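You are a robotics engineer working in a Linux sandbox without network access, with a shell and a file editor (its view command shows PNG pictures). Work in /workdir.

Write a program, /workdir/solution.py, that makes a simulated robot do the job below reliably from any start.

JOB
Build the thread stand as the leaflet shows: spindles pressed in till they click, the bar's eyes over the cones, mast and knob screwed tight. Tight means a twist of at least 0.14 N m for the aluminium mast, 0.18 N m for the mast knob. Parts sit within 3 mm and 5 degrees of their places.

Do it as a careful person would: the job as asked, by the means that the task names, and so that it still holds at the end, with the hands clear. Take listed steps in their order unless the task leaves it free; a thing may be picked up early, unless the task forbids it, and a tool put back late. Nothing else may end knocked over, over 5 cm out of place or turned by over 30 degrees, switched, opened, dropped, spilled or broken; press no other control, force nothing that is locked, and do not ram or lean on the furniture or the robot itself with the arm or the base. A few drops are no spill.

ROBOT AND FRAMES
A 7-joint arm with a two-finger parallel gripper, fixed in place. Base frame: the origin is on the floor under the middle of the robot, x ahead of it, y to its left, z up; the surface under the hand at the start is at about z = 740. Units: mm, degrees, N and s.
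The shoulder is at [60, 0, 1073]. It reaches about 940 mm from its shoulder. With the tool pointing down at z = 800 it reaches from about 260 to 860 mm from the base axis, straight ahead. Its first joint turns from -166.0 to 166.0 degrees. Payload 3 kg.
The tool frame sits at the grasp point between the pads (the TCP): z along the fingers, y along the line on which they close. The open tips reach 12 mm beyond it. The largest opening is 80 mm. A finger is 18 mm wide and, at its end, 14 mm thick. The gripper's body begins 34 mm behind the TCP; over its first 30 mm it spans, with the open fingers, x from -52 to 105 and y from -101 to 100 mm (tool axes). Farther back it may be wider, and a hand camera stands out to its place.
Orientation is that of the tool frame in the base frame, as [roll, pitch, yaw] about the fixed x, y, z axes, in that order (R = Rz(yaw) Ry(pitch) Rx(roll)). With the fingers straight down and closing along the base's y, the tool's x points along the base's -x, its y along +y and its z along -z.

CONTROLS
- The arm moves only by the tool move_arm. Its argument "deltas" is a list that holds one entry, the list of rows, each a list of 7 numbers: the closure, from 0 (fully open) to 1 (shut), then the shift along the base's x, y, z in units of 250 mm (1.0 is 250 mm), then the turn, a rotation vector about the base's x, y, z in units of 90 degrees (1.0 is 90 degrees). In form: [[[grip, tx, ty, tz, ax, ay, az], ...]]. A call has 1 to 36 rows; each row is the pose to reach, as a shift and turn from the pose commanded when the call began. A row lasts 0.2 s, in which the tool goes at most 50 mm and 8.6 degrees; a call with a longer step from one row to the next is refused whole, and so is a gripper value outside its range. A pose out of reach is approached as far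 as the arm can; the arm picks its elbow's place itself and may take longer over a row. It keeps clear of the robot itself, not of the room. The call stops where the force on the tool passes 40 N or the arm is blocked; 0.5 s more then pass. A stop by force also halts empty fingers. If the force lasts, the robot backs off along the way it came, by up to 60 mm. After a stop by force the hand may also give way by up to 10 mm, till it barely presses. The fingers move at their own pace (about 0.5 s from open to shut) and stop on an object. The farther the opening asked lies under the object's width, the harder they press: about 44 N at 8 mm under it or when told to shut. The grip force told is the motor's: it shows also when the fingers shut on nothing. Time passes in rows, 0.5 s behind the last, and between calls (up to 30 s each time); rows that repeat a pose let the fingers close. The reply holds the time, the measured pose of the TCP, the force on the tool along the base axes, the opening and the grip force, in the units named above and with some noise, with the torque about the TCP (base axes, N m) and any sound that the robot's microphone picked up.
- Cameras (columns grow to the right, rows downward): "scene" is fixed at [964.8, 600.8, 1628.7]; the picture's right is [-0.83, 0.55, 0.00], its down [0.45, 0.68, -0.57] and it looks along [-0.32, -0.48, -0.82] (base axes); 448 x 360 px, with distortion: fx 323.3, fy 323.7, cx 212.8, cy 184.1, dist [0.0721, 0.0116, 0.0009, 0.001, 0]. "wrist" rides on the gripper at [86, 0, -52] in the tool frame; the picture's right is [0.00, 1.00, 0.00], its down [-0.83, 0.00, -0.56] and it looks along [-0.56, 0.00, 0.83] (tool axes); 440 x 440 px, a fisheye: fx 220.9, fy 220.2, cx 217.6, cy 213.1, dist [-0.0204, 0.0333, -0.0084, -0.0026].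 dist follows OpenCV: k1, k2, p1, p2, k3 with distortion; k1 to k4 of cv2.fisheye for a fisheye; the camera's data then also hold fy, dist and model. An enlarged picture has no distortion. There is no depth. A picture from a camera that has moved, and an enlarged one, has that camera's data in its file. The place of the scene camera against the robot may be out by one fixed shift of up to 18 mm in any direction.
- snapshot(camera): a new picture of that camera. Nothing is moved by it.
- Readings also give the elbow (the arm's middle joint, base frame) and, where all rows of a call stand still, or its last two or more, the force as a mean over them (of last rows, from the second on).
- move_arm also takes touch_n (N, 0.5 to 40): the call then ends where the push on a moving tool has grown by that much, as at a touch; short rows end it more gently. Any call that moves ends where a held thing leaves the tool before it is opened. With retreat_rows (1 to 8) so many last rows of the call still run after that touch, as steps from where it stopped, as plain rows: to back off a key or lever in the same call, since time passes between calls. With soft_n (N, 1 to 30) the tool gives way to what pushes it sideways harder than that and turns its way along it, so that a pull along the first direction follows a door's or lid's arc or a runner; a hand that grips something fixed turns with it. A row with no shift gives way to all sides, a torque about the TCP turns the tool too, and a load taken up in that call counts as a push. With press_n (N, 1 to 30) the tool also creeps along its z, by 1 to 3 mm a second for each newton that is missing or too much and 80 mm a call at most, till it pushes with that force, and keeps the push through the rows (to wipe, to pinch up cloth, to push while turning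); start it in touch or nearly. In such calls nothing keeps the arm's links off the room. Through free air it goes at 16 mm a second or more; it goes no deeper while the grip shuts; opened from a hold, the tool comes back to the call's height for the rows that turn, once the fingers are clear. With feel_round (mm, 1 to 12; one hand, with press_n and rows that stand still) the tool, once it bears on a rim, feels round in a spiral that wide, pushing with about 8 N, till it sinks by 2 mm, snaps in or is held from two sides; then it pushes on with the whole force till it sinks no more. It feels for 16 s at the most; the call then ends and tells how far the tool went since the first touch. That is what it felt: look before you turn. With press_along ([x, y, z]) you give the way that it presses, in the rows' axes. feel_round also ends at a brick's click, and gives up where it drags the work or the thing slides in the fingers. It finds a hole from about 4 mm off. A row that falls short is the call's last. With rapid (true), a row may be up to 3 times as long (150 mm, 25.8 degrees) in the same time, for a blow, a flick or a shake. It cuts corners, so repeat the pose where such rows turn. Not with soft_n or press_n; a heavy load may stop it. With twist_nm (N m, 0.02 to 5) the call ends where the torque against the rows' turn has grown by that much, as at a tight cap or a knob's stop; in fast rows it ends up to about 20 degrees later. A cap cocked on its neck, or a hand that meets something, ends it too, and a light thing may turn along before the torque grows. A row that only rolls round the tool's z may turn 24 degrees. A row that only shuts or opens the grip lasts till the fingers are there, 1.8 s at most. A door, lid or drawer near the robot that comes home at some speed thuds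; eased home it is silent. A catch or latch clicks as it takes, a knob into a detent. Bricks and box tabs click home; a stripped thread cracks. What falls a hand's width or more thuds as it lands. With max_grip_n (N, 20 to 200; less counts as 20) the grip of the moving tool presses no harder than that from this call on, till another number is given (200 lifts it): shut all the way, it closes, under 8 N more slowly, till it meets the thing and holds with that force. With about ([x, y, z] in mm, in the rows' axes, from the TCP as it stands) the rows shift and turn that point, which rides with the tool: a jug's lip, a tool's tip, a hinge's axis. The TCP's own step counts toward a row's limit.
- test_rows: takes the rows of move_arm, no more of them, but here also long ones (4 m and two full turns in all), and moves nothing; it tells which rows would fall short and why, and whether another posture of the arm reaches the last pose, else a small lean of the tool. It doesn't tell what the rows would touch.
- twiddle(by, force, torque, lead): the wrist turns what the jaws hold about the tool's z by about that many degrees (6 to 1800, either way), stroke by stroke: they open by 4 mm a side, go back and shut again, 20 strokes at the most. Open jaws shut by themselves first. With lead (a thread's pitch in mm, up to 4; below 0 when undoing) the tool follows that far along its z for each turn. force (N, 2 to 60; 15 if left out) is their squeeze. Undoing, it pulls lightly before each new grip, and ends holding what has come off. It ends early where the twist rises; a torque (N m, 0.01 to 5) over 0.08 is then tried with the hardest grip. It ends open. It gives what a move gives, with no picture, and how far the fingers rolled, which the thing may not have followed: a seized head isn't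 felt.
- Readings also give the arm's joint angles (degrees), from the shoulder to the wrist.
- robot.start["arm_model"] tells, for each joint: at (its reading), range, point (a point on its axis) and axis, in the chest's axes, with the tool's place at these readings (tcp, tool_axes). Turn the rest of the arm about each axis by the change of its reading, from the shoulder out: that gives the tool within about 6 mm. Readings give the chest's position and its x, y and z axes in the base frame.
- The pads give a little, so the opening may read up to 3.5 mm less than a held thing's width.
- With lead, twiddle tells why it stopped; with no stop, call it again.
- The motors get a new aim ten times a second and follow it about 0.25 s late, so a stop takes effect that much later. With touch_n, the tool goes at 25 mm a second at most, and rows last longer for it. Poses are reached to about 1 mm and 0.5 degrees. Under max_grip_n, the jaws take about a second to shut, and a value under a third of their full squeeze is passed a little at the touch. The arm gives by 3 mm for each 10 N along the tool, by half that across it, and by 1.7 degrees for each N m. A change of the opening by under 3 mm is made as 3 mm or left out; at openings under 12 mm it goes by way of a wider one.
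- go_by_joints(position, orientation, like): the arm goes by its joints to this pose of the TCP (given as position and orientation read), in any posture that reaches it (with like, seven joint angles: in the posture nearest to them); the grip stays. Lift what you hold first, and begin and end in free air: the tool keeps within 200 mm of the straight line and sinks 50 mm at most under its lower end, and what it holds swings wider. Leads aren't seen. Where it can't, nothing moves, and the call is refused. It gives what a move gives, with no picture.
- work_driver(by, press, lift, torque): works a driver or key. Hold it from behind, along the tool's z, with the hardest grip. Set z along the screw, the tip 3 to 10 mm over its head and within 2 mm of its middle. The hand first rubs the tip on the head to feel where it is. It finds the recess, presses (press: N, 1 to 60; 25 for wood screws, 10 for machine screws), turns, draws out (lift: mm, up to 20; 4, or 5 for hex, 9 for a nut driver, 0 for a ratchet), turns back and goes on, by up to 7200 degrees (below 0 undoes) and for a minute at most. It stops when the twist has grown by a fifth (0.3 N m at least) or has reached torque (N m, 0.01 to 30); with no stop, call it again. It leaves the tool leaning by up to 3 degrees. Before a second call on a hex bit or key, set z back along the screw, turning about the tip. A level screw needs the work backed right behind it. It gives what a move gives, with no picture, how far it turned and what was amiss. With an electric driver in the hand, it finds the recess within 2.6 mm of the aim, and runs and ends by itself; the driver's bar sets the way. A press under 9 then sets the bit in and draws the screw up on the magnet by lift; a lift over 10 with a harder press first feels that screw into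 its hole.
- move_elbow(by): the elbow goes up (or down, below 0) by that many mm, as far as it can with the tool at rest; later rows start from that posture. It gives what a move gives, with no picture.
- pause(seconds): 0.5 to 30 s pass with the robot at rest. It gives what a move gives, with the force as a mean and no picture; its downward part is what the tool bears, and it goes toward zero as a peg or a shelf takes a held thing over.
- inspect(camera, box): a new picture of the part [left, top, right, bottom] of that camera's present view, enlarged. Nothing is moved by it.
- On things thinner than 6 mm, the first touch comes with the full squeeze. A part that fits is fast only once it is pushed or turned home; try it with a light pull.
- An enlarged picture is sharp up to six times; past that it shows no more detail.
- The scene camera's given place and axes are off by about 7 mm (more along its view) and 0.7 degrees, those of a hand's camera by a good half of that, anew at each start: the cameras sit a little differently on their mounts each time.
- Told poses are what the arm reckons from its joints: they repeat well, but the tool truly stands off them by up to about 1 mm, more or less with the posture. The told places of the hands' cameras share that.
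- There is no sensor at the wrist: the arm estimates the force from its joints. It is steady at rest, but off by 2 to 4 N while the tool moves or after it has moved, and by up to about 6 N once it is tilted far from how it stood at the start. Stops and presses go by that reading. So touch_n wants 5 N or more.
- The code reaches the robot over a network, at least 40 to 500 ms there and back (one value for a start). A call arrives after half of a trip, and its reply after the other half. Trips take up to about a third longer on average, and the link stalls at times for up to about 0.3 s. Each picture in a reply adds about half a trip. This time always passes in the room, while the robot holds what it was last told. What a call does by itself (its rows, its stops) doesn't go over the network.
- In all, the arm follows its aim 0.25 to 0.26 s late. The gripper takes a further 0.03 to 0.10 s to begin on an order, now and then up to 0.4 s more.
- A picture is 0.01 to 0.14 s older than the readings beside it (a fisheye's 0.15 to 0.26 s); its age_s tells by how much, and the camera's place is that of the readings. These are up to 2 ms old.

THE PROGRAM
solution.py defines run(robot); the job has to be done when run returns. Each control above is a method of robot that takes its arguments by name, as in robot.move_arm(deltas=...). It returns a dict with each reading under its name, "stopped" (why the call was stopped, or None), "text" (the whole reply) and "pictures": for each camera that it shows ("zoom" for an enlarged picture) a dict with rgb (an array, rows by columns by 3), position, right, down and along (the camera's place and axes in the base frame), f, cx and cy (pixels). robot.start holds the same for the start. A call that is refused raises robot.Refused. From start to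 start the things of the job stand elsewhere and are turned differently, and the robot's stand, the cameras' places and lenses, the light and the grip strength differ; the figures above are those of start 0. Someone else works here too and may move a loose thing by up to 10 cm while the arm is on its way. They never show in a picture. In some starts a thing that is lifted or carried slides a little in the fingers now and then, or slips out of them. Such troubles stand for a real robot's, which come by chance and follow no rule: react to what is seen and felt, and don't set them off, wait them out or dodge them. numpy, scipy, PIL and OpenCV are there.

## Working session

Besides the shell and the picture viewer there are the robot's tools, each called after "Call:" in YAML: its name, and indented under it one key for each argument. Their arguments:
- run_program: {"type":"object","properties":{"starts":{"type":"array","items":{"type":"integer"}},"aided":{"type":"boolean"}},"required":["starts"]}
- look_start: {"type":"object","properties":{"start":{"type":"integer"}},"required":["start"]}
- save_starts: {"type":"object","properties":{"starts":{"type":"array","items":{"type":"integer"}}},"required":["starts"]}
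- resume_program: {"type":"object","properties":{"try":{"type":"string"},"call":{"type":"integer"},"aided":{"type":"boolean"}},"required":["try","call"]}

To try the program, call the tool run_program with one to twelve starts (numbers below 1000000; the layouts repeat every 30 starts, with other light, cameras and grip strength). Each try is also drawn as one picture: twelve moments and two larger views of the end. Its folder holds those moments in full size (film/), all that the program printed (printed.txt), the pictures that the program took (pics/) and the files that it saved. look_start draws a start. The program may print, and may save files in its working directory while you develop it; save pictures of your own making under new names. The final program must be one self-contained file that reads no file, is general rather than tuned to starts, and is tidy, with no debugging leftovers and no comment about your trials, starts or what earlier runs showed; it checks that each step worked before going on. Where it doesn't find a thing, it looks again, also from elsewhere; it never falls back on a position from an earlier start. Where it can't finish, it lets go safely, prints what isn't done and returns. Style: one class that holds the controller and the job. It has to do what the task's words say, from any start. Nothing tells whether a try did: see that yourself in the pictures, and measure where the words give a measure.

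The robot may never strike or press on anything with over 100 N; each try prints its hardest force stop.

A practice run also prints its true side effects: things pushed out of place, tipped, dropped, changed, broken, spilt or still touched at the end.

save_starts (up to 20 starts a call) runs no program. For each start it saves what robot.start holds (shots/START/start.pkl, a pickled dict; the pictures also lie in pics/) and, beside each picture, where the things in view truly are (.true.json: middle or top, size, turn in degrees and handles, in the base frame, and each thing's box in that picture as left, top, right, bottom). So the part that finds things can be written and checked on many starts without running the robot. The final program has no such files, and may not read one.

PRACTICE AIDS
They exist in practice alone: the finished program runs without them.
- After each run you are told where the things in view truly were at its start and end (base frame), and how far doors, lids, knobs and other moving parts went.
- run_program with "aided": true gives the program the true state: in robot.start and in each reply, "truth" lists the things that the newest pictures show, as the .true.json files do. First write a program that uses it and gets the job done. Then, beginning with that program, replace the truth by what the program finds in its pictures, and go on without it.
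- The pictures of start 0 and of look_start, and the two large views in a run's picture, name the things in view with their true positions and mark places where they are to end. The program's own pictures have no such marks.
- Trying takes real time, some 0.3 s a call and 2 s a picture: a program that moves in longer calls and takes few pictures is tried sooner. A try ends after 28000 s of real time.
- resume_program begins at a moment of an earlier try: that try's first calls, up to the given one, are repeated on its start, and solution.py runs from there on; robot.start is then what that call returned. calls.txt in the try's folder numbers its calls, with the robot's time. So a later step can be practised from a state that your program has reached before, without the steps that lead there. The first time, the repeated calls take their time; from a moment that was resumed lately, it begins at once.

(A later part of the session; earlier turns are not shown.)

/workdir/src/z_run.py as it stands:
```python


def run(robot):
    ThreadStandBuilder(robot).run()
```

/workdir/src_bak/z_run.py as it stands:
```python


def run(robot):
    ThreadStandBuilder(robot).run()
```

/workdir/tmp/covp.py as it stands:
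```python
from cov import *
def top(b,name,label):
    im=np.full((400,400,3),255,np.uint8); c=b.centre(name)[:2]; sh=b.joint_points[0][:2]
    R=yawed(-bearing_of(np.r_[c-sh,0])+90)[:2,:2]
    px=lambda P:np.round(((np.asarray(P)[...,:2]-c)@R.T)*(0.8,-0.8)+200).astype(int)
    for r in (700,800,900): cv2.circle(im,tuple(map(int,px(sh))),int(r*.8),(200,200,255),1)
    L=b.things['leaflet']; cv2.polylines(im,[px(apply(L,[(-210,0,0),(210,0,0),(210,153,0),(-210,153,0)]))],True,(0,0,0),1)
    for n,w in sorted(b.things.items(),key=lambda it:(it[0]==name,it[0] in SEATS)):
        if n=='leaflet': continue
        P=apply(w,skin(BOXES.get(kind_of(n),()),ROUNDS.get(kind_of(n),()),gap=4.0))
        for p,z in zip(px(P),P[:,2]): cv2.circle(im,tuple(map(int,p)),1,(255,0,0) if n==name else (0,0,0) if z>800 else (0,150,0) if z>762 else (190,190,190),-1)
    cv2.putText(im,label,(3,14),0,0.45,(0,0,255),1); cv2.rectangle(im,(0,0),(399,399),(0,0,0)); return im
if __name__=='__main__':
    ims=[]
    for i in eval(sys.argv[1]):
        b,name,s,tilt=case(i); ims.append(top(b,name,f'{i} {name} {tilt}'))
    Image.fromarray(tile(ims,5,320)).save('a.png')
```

```bash
cd /workdir; grep -E -v "^  #|survey" runs/052_start26/full.txt | cut -c1-200 | sed -n 1,95p
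```

```text
[9s cpu 2] search leaflet 0.71 (array([406.77, 284.68, 865.6 ]), array([0., 0., 1.]))
[9s cpu 2] search foot 0.54 (array([617.92, 516.09, 764.54]), array([0., 0., 1.]))
[24s cpu 4] search leaflet 0.71 (array([402.43, 290.45, 883.73]), array([0., 0., 1.]))
[24s cpu 5] search tray 0.69 (array([430.94, 646.71, 752.14]), array([0., 0., 1.]))
[24s cpu 5] search other tray 0.53 (array([796.4 , 282.54, 753.57]), array([0., 0., 1.]))
[24s cpu 9] search first holder 0.59 (array([882.96, 223.39, 778.11]), array([-0.04, -0.01,  1.  ]))
[24s cpu 13] search second holder 0.57 (array([808.46, 347.26, 775.41]), array([-0.02, -0.01,  1.  ]))
[24s cpu 14] search red cone 0.53 (array([751.75, 199.59, 812.28]), array([0.02, 0.01, 1.  ]))
[24s cpu 15] search blue cone 0.49 (array([607.63, 308.02, 773.66]), array([-0.99,  0.03, -0.11]))
[24s cpu 18] search knob 0.58 (array([336.54, 638.81, 764.66]), array([ 0.02, -0.15,  0.99]))
[74s cpu 21] search tray 0.76 (array([431.94, 646.17, 744.  ]), array([0., 0., 1.]))
[74s cpu 22] search other tray 0.75 (array([797.09, 282.35, 744.  ]), array([0., 0., 1.]))
[74s cpu 22] calibrated [-3.35  1.74  9.99  0.13 -0.15  0.11] at [618.94 515.23 757.5 ] tilt 0.0 yaw 25.1 err [-0.06  1.23  0.5 ] true yaw 25.0
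[74s cpu 22] make_ready first spindle
[74s cpu 22] make_ready second spindle
[74s cpu 23] make_ready mast
[74s cpu 23] make_ready first holder
[74s cpu 24] make_ready second holder
[89s cpu 26] refine second holder True [0.71] at [809.72 346.55 764.28] tilt 0.0 yaw -0.1 err [-0.28  0.55  0.28] true yaw 122.0
[94s cpu 27] refine second holder True [0.7, 0.64] at [809.77 346.67 764.15] tilt 0.0 yaw -0.1 err [-0.23  0.67  0.15] true yaw 122.0
[94s cpu 30] take foot point [-58.  -0.  32.] tilt 0.0 tool [566.41 490.63 772.  ] lean (array([ 0., -0.,  0.]), np.float64(25.100456537809354))
[129s cpu 31] refine foot True [0.69] at [598.99 499.97 757.6 ] tilt 0.0 yaw 27.9 err [-0.01  0.97  0.6 ] true yaw 28.0
[136s cpu 31] refine foot True [0.68, 0.62] at [598.85 499.72 757.6 ] tilt 0.0 yaw 28.0 err [-0.15  0.72  0.6 ] true yaw 28.0
[140s cpu 32] refine second holder True [0.69] at [809.63 346.67 764.11] tilt 0.0 yaw -0.1 err [-0.37  0.67  0.11] true yaw 122.0
[145s cpu 32] refine second holder True [0.69, 0.65] at [809.58 346.7  764.  ] tilt 0.0 yaw -0.1 err [-0.42  0.7  -0.  ] true yaw 122.0
[145s cpu 34] make_ready red cone
[145s cpu 34] make_ready blue cone
[153s cpu 36] refine blue cone True [0.65] at [609.35 308.46 761.69] tilt 94.7 yaw -92.7 err [ 0.35  0.46 -0.31] true yaw 106.0
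[158s cpu 37] refine blue cone True [0.64, 0.58] at [609.68 308.46 761.39] tilt 94.9 yaw -92.7 err [ 0.68  0.46 -0.61] true yaw 106.0
[158s cpu 57] take blue cone point [ 0. -0. 17.] tilt 90.0 tool [645.01 306.79 764.43] lean (array([-0.  , -4.93,  0.  ]), np.float64(177.30035782196543))
[190s cpu 57] refine blue cone True [0.64, 0.52, 0.47] at [609.18 308.4  761.7 ] tilt 94.8 yaw -92.7 err [ 0.18  0.4  -0.3 ] true yaw 106.0
[201s cpu 57] put_down blue cone [709.15  89.66 766.73]
       seen 0.32 1 141 [-0.27 -0.12 -0.67] [0.   4.88 0.  ]
       seen 0.23 2 141 [-0.28 -0.28 -0.75] [-0.    4.8  -0.01]
[212s cpu 60] check_hold blue cone shift [-0.28 -0.28 -0.75] turn [-0.    4.8  -0.01] score 0.11 at [675.4   49.89 815.72] tilt 90.1 yaw 138.1 err [ 0.4  -0.11  3.72] true yaw 167.0
[226s cpu 60] refine blue cone True [0.67] at [680.47  44.63 762.58] tilt 94.9 yaw 93.0 err [ 0.47  0.63 -0.42] true yaw -74.0
[231s cpu 61] refine blue cone True [0.68, 0.63] at [680.49  44.61 762.48] tilt 95.1 yaw 92.3 err [ 0.49  0.61 -0.52] true yaw -74.0
[231s cpu 69] take blue cone point [-0. -0. 86.] tilt 48.0 tool [658.46  19.56 759.52] lean (array([ 35.25, -31.2 ,   0.  ]), np.float64(48.73154839762251))
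[254s cpu 69] refine blue cone True [0.66, 0.6, 0.61] at [680.51  44.98 762.22] tilt 95.3 yaw 91.2 err [ 0.51  0.98 -0.78] true yaw -74.0
[264s cpu 69] put_down blue cone [675.13  50.33 740.02]
       seen 0.25 1 141 [ 0.85 -0.17  0.31] [-0.17  0.82  0.19]
       seen 0.20 2 141 [0.84 0.16 0.44] [-0.12  0.84  0.14]
[277s cpu 73] check_hold blue cone shift [0.84 0.16 0.44] turn [-0.12  0.84  0.14] score 0.42 at [675.18  49.87 841.6 ] tilt 0.9 yaw -110.6 err [ 0.18  0.87 -0.4 ] true yaw -119.0
[296s cpu 74] refine blue cone True [0.69] at [675.26  50.85 791.27] tilt 0.0 yaw -110.5 err [-0.74  1.85 -0.73] true yaw -119.0
[301s cpu 75] refine blue cone True [0.69, 0.66] at [676.14  49.96 792.41] tilt 0.0 yaw -110.5 err [0.14 0.96 0.41] true yaw -119.0
[301s cpu 77] make_ready bar
[301s cpu 77] make_ready knob
[301s cpu 78] MOUNT first spindle
[312s cpu 78] refine first spindle True [0.51] at [406.34 567.17 800.68] tilt 0.0 yaw 104.8 err [-0.66  1.17  0.68] true yaw 105.0
[317s cpu 79] refine first spindle True [0.51, 0.63] at [406.3  567.12 800.51] tilt 0.0 yaw 104.8 err [-0.7   1.12  0.51] true yaw 105.0
[317s cpu 79] take first spindle point [ 0. -0. 85.] tilt 0.0 tool [406.3  567.12 833.01] lean (array([-0., -0.,  0.]), np.float64(-165.1992173589227))
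[323s cpu 79] refine first spindle True [0.51, 0.64, 0.56] at [406.32 567.   800.33] tilt 0.0 yaw 104.8 err [-0.68  1.    0.33] true yaw 105.0
[336s cpu 80] refine foot True [0.66] at [598.71 499.28 757.6 ] tilt 0.0 yaw 27.9 err [-0.29  0.28  0.6 ] true yaw 28.0
       seen 0.42 1 1 [-0.   -0.03 -0.31] [-0.01 -0.18  0.  ]
[336s cpu 80] check_hold first spindle shift [0. 0. 0.] turn [0. 0. 0.] score 0.78 at [547.69 472.65 847.33] tilt 0.1 yaw 178.4 err [-0.31  0.65 -0.67] true yaw 89.0
[336s cpu 80] lower first spindle [547.22 472.14 842.27] (array([ 0., -0.,  0.]), np.float64(177.9014549942111)) foot at [598.71 499.28 757.6 ] tilt 0.0 yaw 27.9 err [-0.29  0.28  0.6 ] true yaw 28.0
[350s cpu 80] MOUNT second spindle
[353s cpu 81] refine second spindle True [0.67] at [392.77 625.13 799.  ] tilt 0.0 yaw 104.8 err [ 1.77  1.13 -1.  ] true yaw 105.0
[358s cpu 81] refine second spindle True [0.66, 0.5] at [391.71 625.   800.37] tilt 0.0 yaw 104.8 err [0.71 1.   0.37] true yaw 105.0
[358s cpu 81] take second spindle point [ 0. -0. 85.] tilt 0.0 tool [391.71 625.   832.87] lean (array([ 0., -0.,  0.]), np.float64(-75.17090438157774))
[364s cpu 82] refine second spindle True [0.66, 0.48, 0.47] at [391.39 624.87 800.63] tilt 0.0 yaw 104.8 err [0.39 0.87 0.63] true yaw 105.0
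[378s cpu 82] refine foot True [0.64] at [599.1  499.07 757.6 ] tilt 0.0 yaw 27.9 err [0.1  0.07 0.6 ] true yaw 28.0
       seen 0.28 1 1 [-0.15 -0.12 24.22] [ 0.02 -0.23  0.  ]
       seen 0.26 2 1 [-0.06 -0.26 24.37] [ 0.02 -0.08 -0.  ]
[382s cpu 83] check_hold second spindle shift [-0.06 -0.26 24.37] turn [ 0.02 -0.08 -0.  ] score 0.83 at [649.69 526.49 848.16] tilt 0.2 yaw -97.3 err [-0.31  0.49  0.16] true yaw 71.0
[386s cpu 84] refine foot True [0.64] at [599.03 499.   757.6 ] tilt 0.0 yaw 27.9 err [ 0.03 -0.    0.6 ] true yaw 28.0
       seen 0.30 1 1 [-0.07 -0.3  24.34] [-0.03 -0.11  0.  ]
[386s cpu 84] check_hold second spindle shift [0. 0. 0.] turn [ 0. -0.  0.] score 0.81 at [649.69 526.49 848.16] tilt 0.2 yaw -97.3 err [-0.31  0.49  0.16] true yaw 71.0
[386s cpu 84] lower second spindle [650.14 526.81 866.64] (array([-0.07,  0.03,  0.  ]), np.float64(-97.139945895551)) foot at [599.03 499.   757.6 ] tilt 0.0 yaw 27.9 err [ 0.03 -0.    0.6 ] true yaw
[405s cpu 84] MOUNT mast
[408s cpu 85] refine mast True [0.43] at [373.18 693.82 845.13] tilt 0.0 yaw 104.8 err [ 0.18 -0.18  1.13] true yaw 105.0
[413s cpu 85] refine mast True [0.42, 0.57] at [373.01 694.42 844.44] tilt 0.0 yaw 104.8 err [0.01 0.42 0.44] true yaw 105.0
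[413s cpu 85] take mast point [  0.  -0. 168.] tilt 0.0 tool [373.01 694.42 916.44] lean (array([-0.,  0.,  0.]), np.float64(-165.17041191954198))
[418s cpu 86] refine mast True [0.41, 0.57, 0.53] at [373.   694.41 844.32] tilt 0.0 yaw 104.8 err [-0.    0.41  0.32] true yaw 105.0
[434s cpu 87] refine foot True [0.58] at [598.45 499.1  757.6 ] tilt 0.0 yaw 27.9 err [-0.55  0.1   0.6 ] true yaw 28.0
       seen 0.36 1 1 [ 0.    0.13 -0.26] [0.01 0.49 0.  ]
       seen 0.34 2 1 [-0.04  0.18 -0.21] [-0.01  0.5   0.  ]
[438s cpu 87] check_hold mast shift [-0.04  0.18 -0.21] turn [-0.01  0.5   0.  ] score 0.59 at [598.53 498.89 921.03] tilt 0.2 yaw 173.1 err [0.53 0.89 1.03] true yaw 83.0
[438s cpu 87] lower mast [598.79 498.87 934.37] (array([-0.07, -0.49,  0.  ]), np.float64(172.90068702290588)) foot at [598.45 499.1  757.6 ] tilt 0.0 yaw 27.9 err [-0.55  0.1   0.6 ] true yaw 28.0
[564s cpu 88] last_turn mast 0.5
[569s cpu 88] refine mast True [0.49] at [599.26 499.22 858.41] tilt 0.0 yaw 27.9 err [0.26 0.22 0.41] true yaw 83.0
[574s cpu 89] refine mast True [0.48, 0.43] at [598.89 499.02 858.82] tilt 0.0 yaw 27.9 err [-0.11  0.02  0.82] true yaw 83.0
[574s cpu 89] off_seat mast (np.float64(0.8542346062327649), np.float64(0.00011459665254114654), np.float64(-0.0))
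[574s cpu 89] MOUNT first holder
[579s cpu 89] refine first holder True [0.79] at [885.67 222.55 764.4 ] tilt 0.0 yaw -0.1 err [-0.33  0.55  0.4 ] true yaw -12.0
[587s cpu 90] refine first holder True [0.78, 0.78] at [885.86 222.86 763.96] tilt 0.0 yaw -0.1 err [-0.14  0.86 -0.04] true yaw -12.0
[594s cpu 94] refine red cone True [0.71] at [753.21 198.47 799.42] tilt 0.0 yaw -0.0 err [ 0.21  0.47 -0.58] true yaw 70.0
[600s cpu 95] refine red cone True [0.7, 0.66] at [754.12 198.28 800.52] tilt 0.0 yaw -0.0 err [1.12 0.28 0.52] true yaw 70.0
[600s cpu 101] take red cone point [ 0. -0. 86.] tilt 0.0 tool [754.12 198.28 834.02] lean (array([-0., -0.,  0.]), np.float64(-105.00855073506379))
[612s cpu 102] refine red cone True [0.7, 0.6, 0.58] at [753.94 198.34 800.26] tilt 0.0 yaw -0.0 err [0.94 0.34 0.26] true yaw 70.0
[623s cpu 102] put_down red cone [699.96 174.88 739.96]
       seen 0.30 1 1 [-0.05 -0.33 -0.72] [-0.17 -0.11  0.  ]
[625s cpu 102] check_hold red cone shift [0. 0. 0.] turn [0. 0. 0.] score 0.48 at [700.42 174.86 817.76] tilt 0.1 yaw -106.0 err [ 0.42  0.86 -0.24] true yaw 69.0
[638s cpu 103] refine first holder True [0.78] at [885.82 222.78 764.42] tilt 0.0 yaw -0.1 err [-0.18  0.78  0.42] true yaw -12.0
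[646s cpu 103] refine first holder True [0.78, 0.78] at [885.98 222.99 764.09] tilt 0.0 yaw -0.1 err [-0.02  0.99  0.09] true yaw -12.0
```

View /workdir/runs/052_start26/film.png

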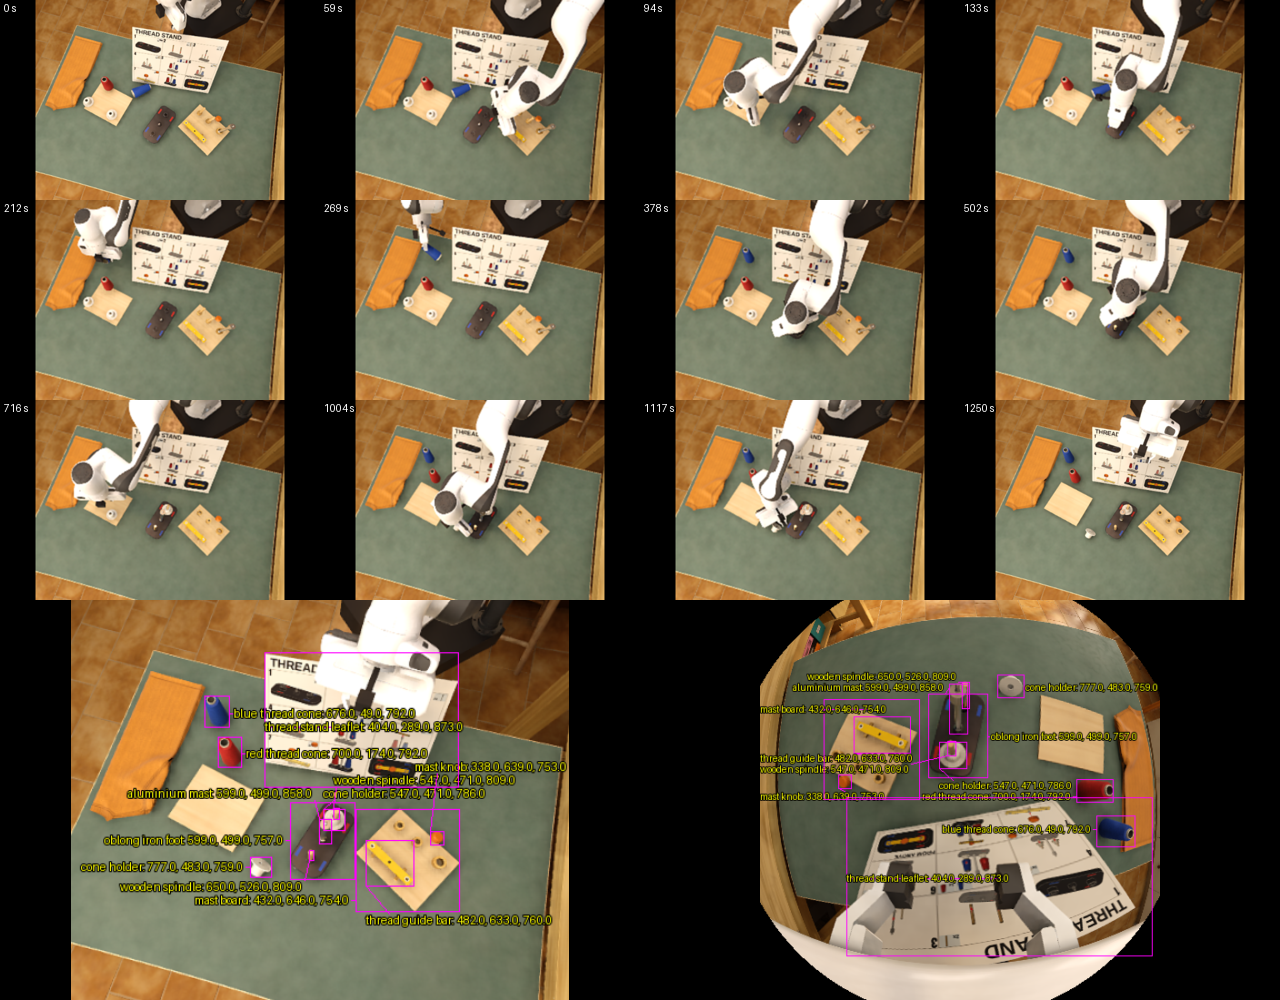

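```bash
cd /workdir; grep -E -v "^  #|survey" runs/052_start26/full.txt | cut -c1-200 | sed -n 96,135p; grep -n -B6 -A1 "left the tool" runs/052_start26/full.txt | cut -c1-250 | head -20; grep -n -A12 "take foot" runs/052_start26/full.txt | cut -c1-200;  cat tmp/st.py; cat tmp/t_s.py
```

```text
[646s cpu 104] take first holder point [ 0. -0. 32.] tilt 48.0 tool [885.98 222.99 780.09] lean (array([ 27.48, -39.36,   0.  ]), np.float64(34.922424119727374))
[662s cpu 105] refine first holder True [0.78, 0.78, 0.58] at [885.98 223.09 763.99] tilt 0.0 yaw -0.1 err [-0.02  1.09 -0.01] true yaw -12.0
[681s cpu 106] refine foot True [0.61] at [598.09 500.03 757.6 ] tilt 0.0 yaw 27.9 err [-0.91  1.03  0.6 ] true yaw 28.0
       seen 0.40 1 1 [-5.36 -0.22  5.75] [-0.    0.53 -0.  ]
       seen 0.35 2 1 [-5.36 -0.18  5.76] [-0.01  0.58 -0.02]
[684s cpu 106] check_hold first holder shift [-5.36 -0.18  5.76] turn [-0.01  0.58 -0.02] score 0.5 at [547.66 472.03 919.15] tilt 0.5 yaw 77.7 err [-0.34  1.03 -1.85] true yaw 32.0
[687s cpu 106] refine foot True [0.63] at [598.45 500.18 757.6 ] tilt 0.0 yaw 28.0 err [-0.55  1.18  0.6 ] true yaw 28.0
       seen 0.40 1 1 [-5.32 -0.13  5.52] [0.02 0.5  0.02]
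[687s cpu 107] check_hold first holder shift [0. 0. 0.] turn [-0. -0.  0.] score 0.49 at [546.45 472.94 902.45] tilt 0.2 yaw 77.7 err [-0.55  0.94 -2.55] true yaw 32.0
[687s cpu 107] lower first holder [547.29 472.45 847.25] (array([46.38, -9.87,  0.  ]), np.float64(77.96160406289765)) foot at [598.45 500.18 757.6 ] tilt 0.0 yaw 28.0 err [-0.55  1.18  0.6 ] true yaw
[707s cpu 107] refine first holder True [0.71] at [546.86 471.56 786.69] tilt 0.0 yaw 28.0 err [-0.14  0.56  0.69] true yaw 31.0
[712s cpu 108] refine first holder True [0.7, 0.7] at [547.24 471.39 785.99] tilt 0.0 yaw 28.0 err [ 0.24  0.39 -0.01] true yaw 31.0
[712s cpu 108] off_seat first holder (np.float64(1.5845255188238159), np.float64(0.00011459665254114654), np.float64(0.0))
[712s cpu 108] MOUNT second holder
[716s cpu 109] refine second holder True [0.7] at [809.99 346.29 763.88] tilt 0.0 yaw -0.1 err [-0.01  0.29 -0.12] true yaw 122.0
[721s cpu 109] refine second holder True [0.7, 0.65] at [810.05 346.4  763.75] tilt 0.0 yaw -0.1 err [ 0.05  0.4  -0.25] true yaw 122.0
[721s cpu 111] take second holder point [ 0. -0. 32.] tilt 12.0 tool [810.05 346.4  779.75] lean (array([  5.05, -10.89,   0.  ]), np.float64(-155.11486257436647))
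[730s cpu 112] refine second holder True [0.68, 0.65, 0.57] at [809.99 346.48 763.92] tilt 0.0 yaw -0.1 err [-0.01  0.48 -0.08] true yaw 122.0
Setback: stopped on the way: stopped in row 11: the held thing left the tool; the commanded pose is now the measured one.
[745s cpu 112] MOUNT second holder
[762s cpu 117] search second holder 0.54 (array([744.21, 447.66, 762.81]), array([ 0.07,  0.9 , -0.42]))
[762s cpu 118] search blue cone 0.43 (array([678.2 ,  47.42, 783.42]), array([ 0.  , -0.01,  1.  ]))
[773s cpu 119] refine second holder True [0.67] at [745.14 447.25 762.11] tilt 115.7 yaw 174.9 err [0.14 1.25 2.11] true yaw 177.0
[780s cpu 120] refine second holder True [0.66, 0.69] at [744.63 446.56 759.2 ] tilt 116.0 yaw 175.0 err [-0.37  0.56 -0.8 ] true yaw 177.0
[841s cpu 156] refine second holder False [0.01] at [711.09 468.35 759.2 ] tilt 116.0 yaw 175.0 err [ 3.09  2.35 -0.8 ] true yaw -85.0
[861s cpu 161] search second holder 0.57 (array([708.13, 467.4 , 760.39]), array([ 0.73,  0.51, -0.45]))
[871s cpu 162] refine second holder True [0.67] at [708.85 467.39 763.09] tilt 115.4 yaw 120.3 err [0.85 1.39 3.09] true yaw -85.0
[878s cpu 162] refine second holder True [0.7, 0.59] at [707.91 466.6  759.89] tilt 115.6 yaw 120.4 err [-0.09  0.6  -0.11] true yaw -85.0
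[922s cpu 175] refine second holder False [0.0] at [747.82 469.24 759.89] tilt 115.6 yaw 120.4 err [29.82 -0.76  0.89] true yaw -85.0
[943s cpu 180] search second holder 0.56 (array([718.14, 471.27, 759.81]), array([ 0.79,  0.43, -0.44]))
[952s cpu 181] refine second holder True [0.61] at [719.02 471.49 762.27] tilt 114.7 yaw 118.5 err [1.02 1.49 3.27] true yaw -85.0
[959s cpu 182] refine second holder True [0.64, 0.59] at [718.19 470.88 759.68] tilt 114.7 yaw 118.6 err [0.19 0.88 0.68] true yaw -85.0
[1004s cpu 196] refine second holder False [0.0] at [758.17 469.68 759.68] tilt 114.7 yaw 118.6 err [34.17 -0.32  0.68] true yaw -89.0
[1023s cpu 201] search second holder 0.58 (array([724.58, 471.28, 758.95]), array([ 0.84,  0.32, -0.43]))
[1032s cpu 201] refine second holder True [0.68] at [724.55 471.7  763.  ] tilt 114.6 yaw 112.2 err [0.55 1.7  4.  ] true yaw -89.0
[1040s cpu 202] refine second holder True [0.62, 0.58] at [723.35 470.86 759.53] tilt 114.6 yaw 112.2 err [-0.65  0.86  0.53] true yaw -89.0
[1083s cpu 215] refine second holder True [0.58] at [738.54 473.3  758.39] tilt 111.9 yaw 111.0 err [ 2.54  0.3  -0.61] true yaw -90.0
[1088s cpu 216] refine second holder True [0.56, 0.59] at [736.29 473.14 759.55] tilt 114.4 yaw 111.7 err [0.29 0.14 0.55] true yaw -90.0
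[1132s cpu 228] refine second holder True [0.63] at [755.97 471.1  760.16] tilt 114.1 yaw 101.6 err [-1.03  0.1   1.16] true yaw -101.0
[1136s cpu 229] refine second holder True [0.64, 0.56] at [756.18 471.07 759.64] tilt 114.3 yaw 101.6 err [-0.82  0.07  0.64] true yaw -101.0
392-  #267 inspect
393-[730s cpu 112] refine second holder True [0.68, 0.65, 0.57] at [809.99 346.48 763.92] tilt 0.0 yaw -0.1 err [-0.01  0.48 -0.08] true yaw 122.0
394-  #268 move_arm  p[809.7, 346.6, 820.2] d[-0.3  0.1  0.3] F[0.5, -1.3, 0.1] T[0.1, 0.08, -0.07] w44.4 g0.1 q[25 66  0 54  0 48  0]
395-  #269 move_arm {'touch_n': 10} p[810.1, 346.2, 779.6] d[ 0.1 -0.3 -0.3] F[-0.5, -1.8, -1.6] T[0.27, 0.04, 0.01] w44.4 g0.0 q[25 72  0 50  0 46  0]
396-  #270 move_arm  p[810.2, 346.6, 780.0] d[0.2 0.2 0.2] F[-0.97, -1.98, -0.75] T[0.15, -0.11, -0.02] w30.7 g27.3 q[25 72  0 49  0 47  0]
397-  #271 move_arm {'touch_n': 12} p[810.3, 346.1, 830.0] d[ 0.3 -0.3  0.2] F[-0.5, -0.2, -1.6] T[-0.05, -0.04, -0.04] w30.7 g27.3 q[25 66  0 54  0 49  0]
398:  #272 move_arm  p[731.0, 436.2, 889.1] d[0. 0. 0.] F[-1.2, -0.5, -0.6] T[0.04, -0.23, -0.07] w0.0 g21.1 q[ 25  60  13  54  -8  63 -51] heard: thud stopped in row 11: the held thing left the tool; the commanded pose is now the measured one
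399:Setback: stopped on the way: stopped in row 11: the held thing left the tool; the commanded pose is now the measured one.
400-  #273 move_arm  p[731.1, 436.1, 889.0] d[ 0.1 -0.1 -0.1] F[-0.96, -1.17, -1.43] T[0.12, -0.06, -0.09] w10.0 g0.1 q[ 25  60  13  54  -8  63 -51]
65:[94s cpu 30] take foot point [-58.  -0.  32.] tilt 0.0 tool [566.41 490.63 772.  ] lean (array([ 0., -0.,  0.]), np.float64(25.100456537809354))
66-  #32 move_arm  p[769.1, 357.1, 900.4] d[ 0.1 -0.3 -0.1] F[-0.93, -1.11, -1.17] T[0.04, -0.19, 0.04] w39.2 g0.1 q[ 43  66 -38  47  36  75  31]
67-  #33 move_elbow {'by': 150} p[769.1, 357.5, 900.5] d[ 0.1  0.1 -0. ] F[0.0, -0.8, -0.5] T[0.09, -0.09, -0.02] w39.2 g0.0 q[30 61 -8 48  7 71 39] out of reach, approached as far as the arm can: row
68-  #34 move_arm  p[647.2, 437.8, 854.0] d[-0.2  0.5  0.6] F[-1.5, 0.2, -0.5] T[0.01, -0.18, -0.07] w39.2 g0.0 q[ 25  49  16  79 -15  54 -73]
69-  #35 move_arm  p[566.7, 490.1, 822.2] d[ 0.3 -0.5  0.2] F[0.6, -1.6, 0.5] T[0.15, 0.07, 0.07] w39.2 g0.1 q[  19   51   31   87  -31   51 -144]
70-  #36 move_elbow {'by': 150} p[566.4, 491.3, 822.4] d[-0.1  0.8  0.4] F[-0.9, -1.4, -0.8] T[0.18, -0.09, -0.1] w39.2 g0.0 q[  36   46   10   88  -10   47 -156] out of reach, approached as far as th
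71-  #37 go_by_joints {'position': [566.4, 491.3, 822.4], 'orientation': [179.9, 0.1, 25.2], 'like': [44.09340675213599, 45.4630141059288, -1.5821393962720787e-15, 88.4331659545166, -0.091546050741894
72-  #38 move_arm  p[566.1, 490.7, 812.4] d[-0.3  0.1  0.4] F[-1.8, -0.8, 1.2] T[0.09, -0.35, 0.05] w39.2 g0.1 q[  43   47    2   88   -2   46 -160]
73-  #39 move_arm {'touch_n': 10} p[566.8, 490.9, 772.2] d[0.4 0.3 0.2] F[-0.4, -0.4, 0.0] T[0.0, -0.11, 0.12] w39.2 g0.1 q[  42   51    2   86   -2   43 -160]
74-  #40 move_arm  p[566.9, 490.7, 771.4] d[ 0.4  0.  -0.6] F[-0.24, -0.88, 0.18] T[-0.01, -0.01, 0.07] w25.9 g27.2 q[  42   51    2   86   -2   43 -160]
75-  #41 move_arm {'touch_n': 32} p[545.7, 471.4, 771.4] d[ 2.   0.9 -0.6] F[5.6, 2.7, -0.7] T[0.21, -0.06, -0.02] w25.9 g27.1 q[  42   47    2   95   -3   38 -159]
76-  #42 move_arm  p[545.7, 471.4, 771.3] d[ 2.   0.9 -0.8] F[-0.1, -1.17, -0.51] T[0.14, 0.01, 0.06] w38.9 g0.0 q[  42   47    2   95   -3   38 -159]
77-  #43 move_arm  p[543.3, 470.1, 822.1] d[-0.4 -0.4  0.1] F[-0.2, -0.6, -0.5] T[0.09, -0.14, 0.04] w38.9 g0.0 q[  41   41    3   98   -3   42 -159]
from covp import *
def state(run,name,k=-1,cond=None):
    b,S=loadlog(run)
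    idx=[i for i,e in enumerate(S) if e['what']=='refine' and e['name']==name and len(e['views'])==2 and (cond is None or cond(e))]
    e=S[idx[k]]; restore(b,e); b.aim=b.tool
    b.overviews=[x for x in S[:idx[k]] if x['what']=='survey'][-1]['views']
    b.first_overviews=[x for x in S if x['what']=='survey'][0]['views']
    return b
def fake(b):
    class F(Fake):
        colour_share=ThreadStandBuilder.colour_share
    b.__class__=F; b.ops=[]; return b
CASES={'a':('042_start68','second holder',-1,None),'b':('042_start73','bar',-1,None),
 'c':('042_start77','second spindle',1,None),'d':('042_start77','knob',1,None),
 'e':('040_start63','bar',-1,None)}
def get(k):
    run,name,i,c=CASES[k]; return fake(state(run,name,i,c)),name
if __name__=='__main__':
    ims=[]
    for k in 'abcd':
        b,name=get(k); ims.append(top(b,name,k+' '+name))
        print(k,b.centre(name),b.things[name][:3,2],'r',np.hypot(*(b.centre(name)-b.joint_points[0])[:2]))
        gs=list(b.grips(name,b.things[name],b.things)); print(' grips',[(round(angle_between(ih[:3,2],-UP)),np.linalg.inv(ih)[:3,3].round().tolist(),round(m)) for m,t,ih in gs])
        print(' places',len(list(b.free_poses(name))), {tuple((w@pose(b.middle(name)))[:2,3].round()) for w in b.free_poses(name)})
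    Image.fromarray(tile(ims,4,400)).save('a.png')
from st import *
for k in sys.argv[1]:
    b,name=get(k); t0=time.process_time()
    sl=[]
    b.slide=lambda g,**k: sl.append((g[:3,3].round().tolist(),b.split(g)[0].round().tolist(),k.get('press_n')))
    c0=b.centre(name); print(k,name,solve(b,name),b.ops,round(time.process_time()-t0),c0,b.centre(name),b.things[name][:3,2]); print('   ',sl)
```

```bash
cd /workdir; ls; cat build.sh; wc -l src/*
```

```text
__pycache__
base.py
build.sh
core.py
exp
mont.py
pics
runs
shots
solution.py
src
src_bak
src_bak_0240
start0
tmp
#!/bin/bash
# usage: build.sh [experiment tail]
cd /workdir; cat src/[a-y]_*.py > core.py
if [ -n "$1" ]; then cat core.py exp/dev.py "$@" > solution.py; else cat core.py src/z_run.py > solution.py; fi
python3 -m py_compile solution.py
   297 src/a_head.py
   339 src/b_motion.py
    89 src/c_camera.py
   338 src/d_match.py
   189 src/e_find.py
   218 src/f_plan.py
   393 src/g_handle.py
   113 src/h_job.py
     4 src/z_run.py
  1980 total
```

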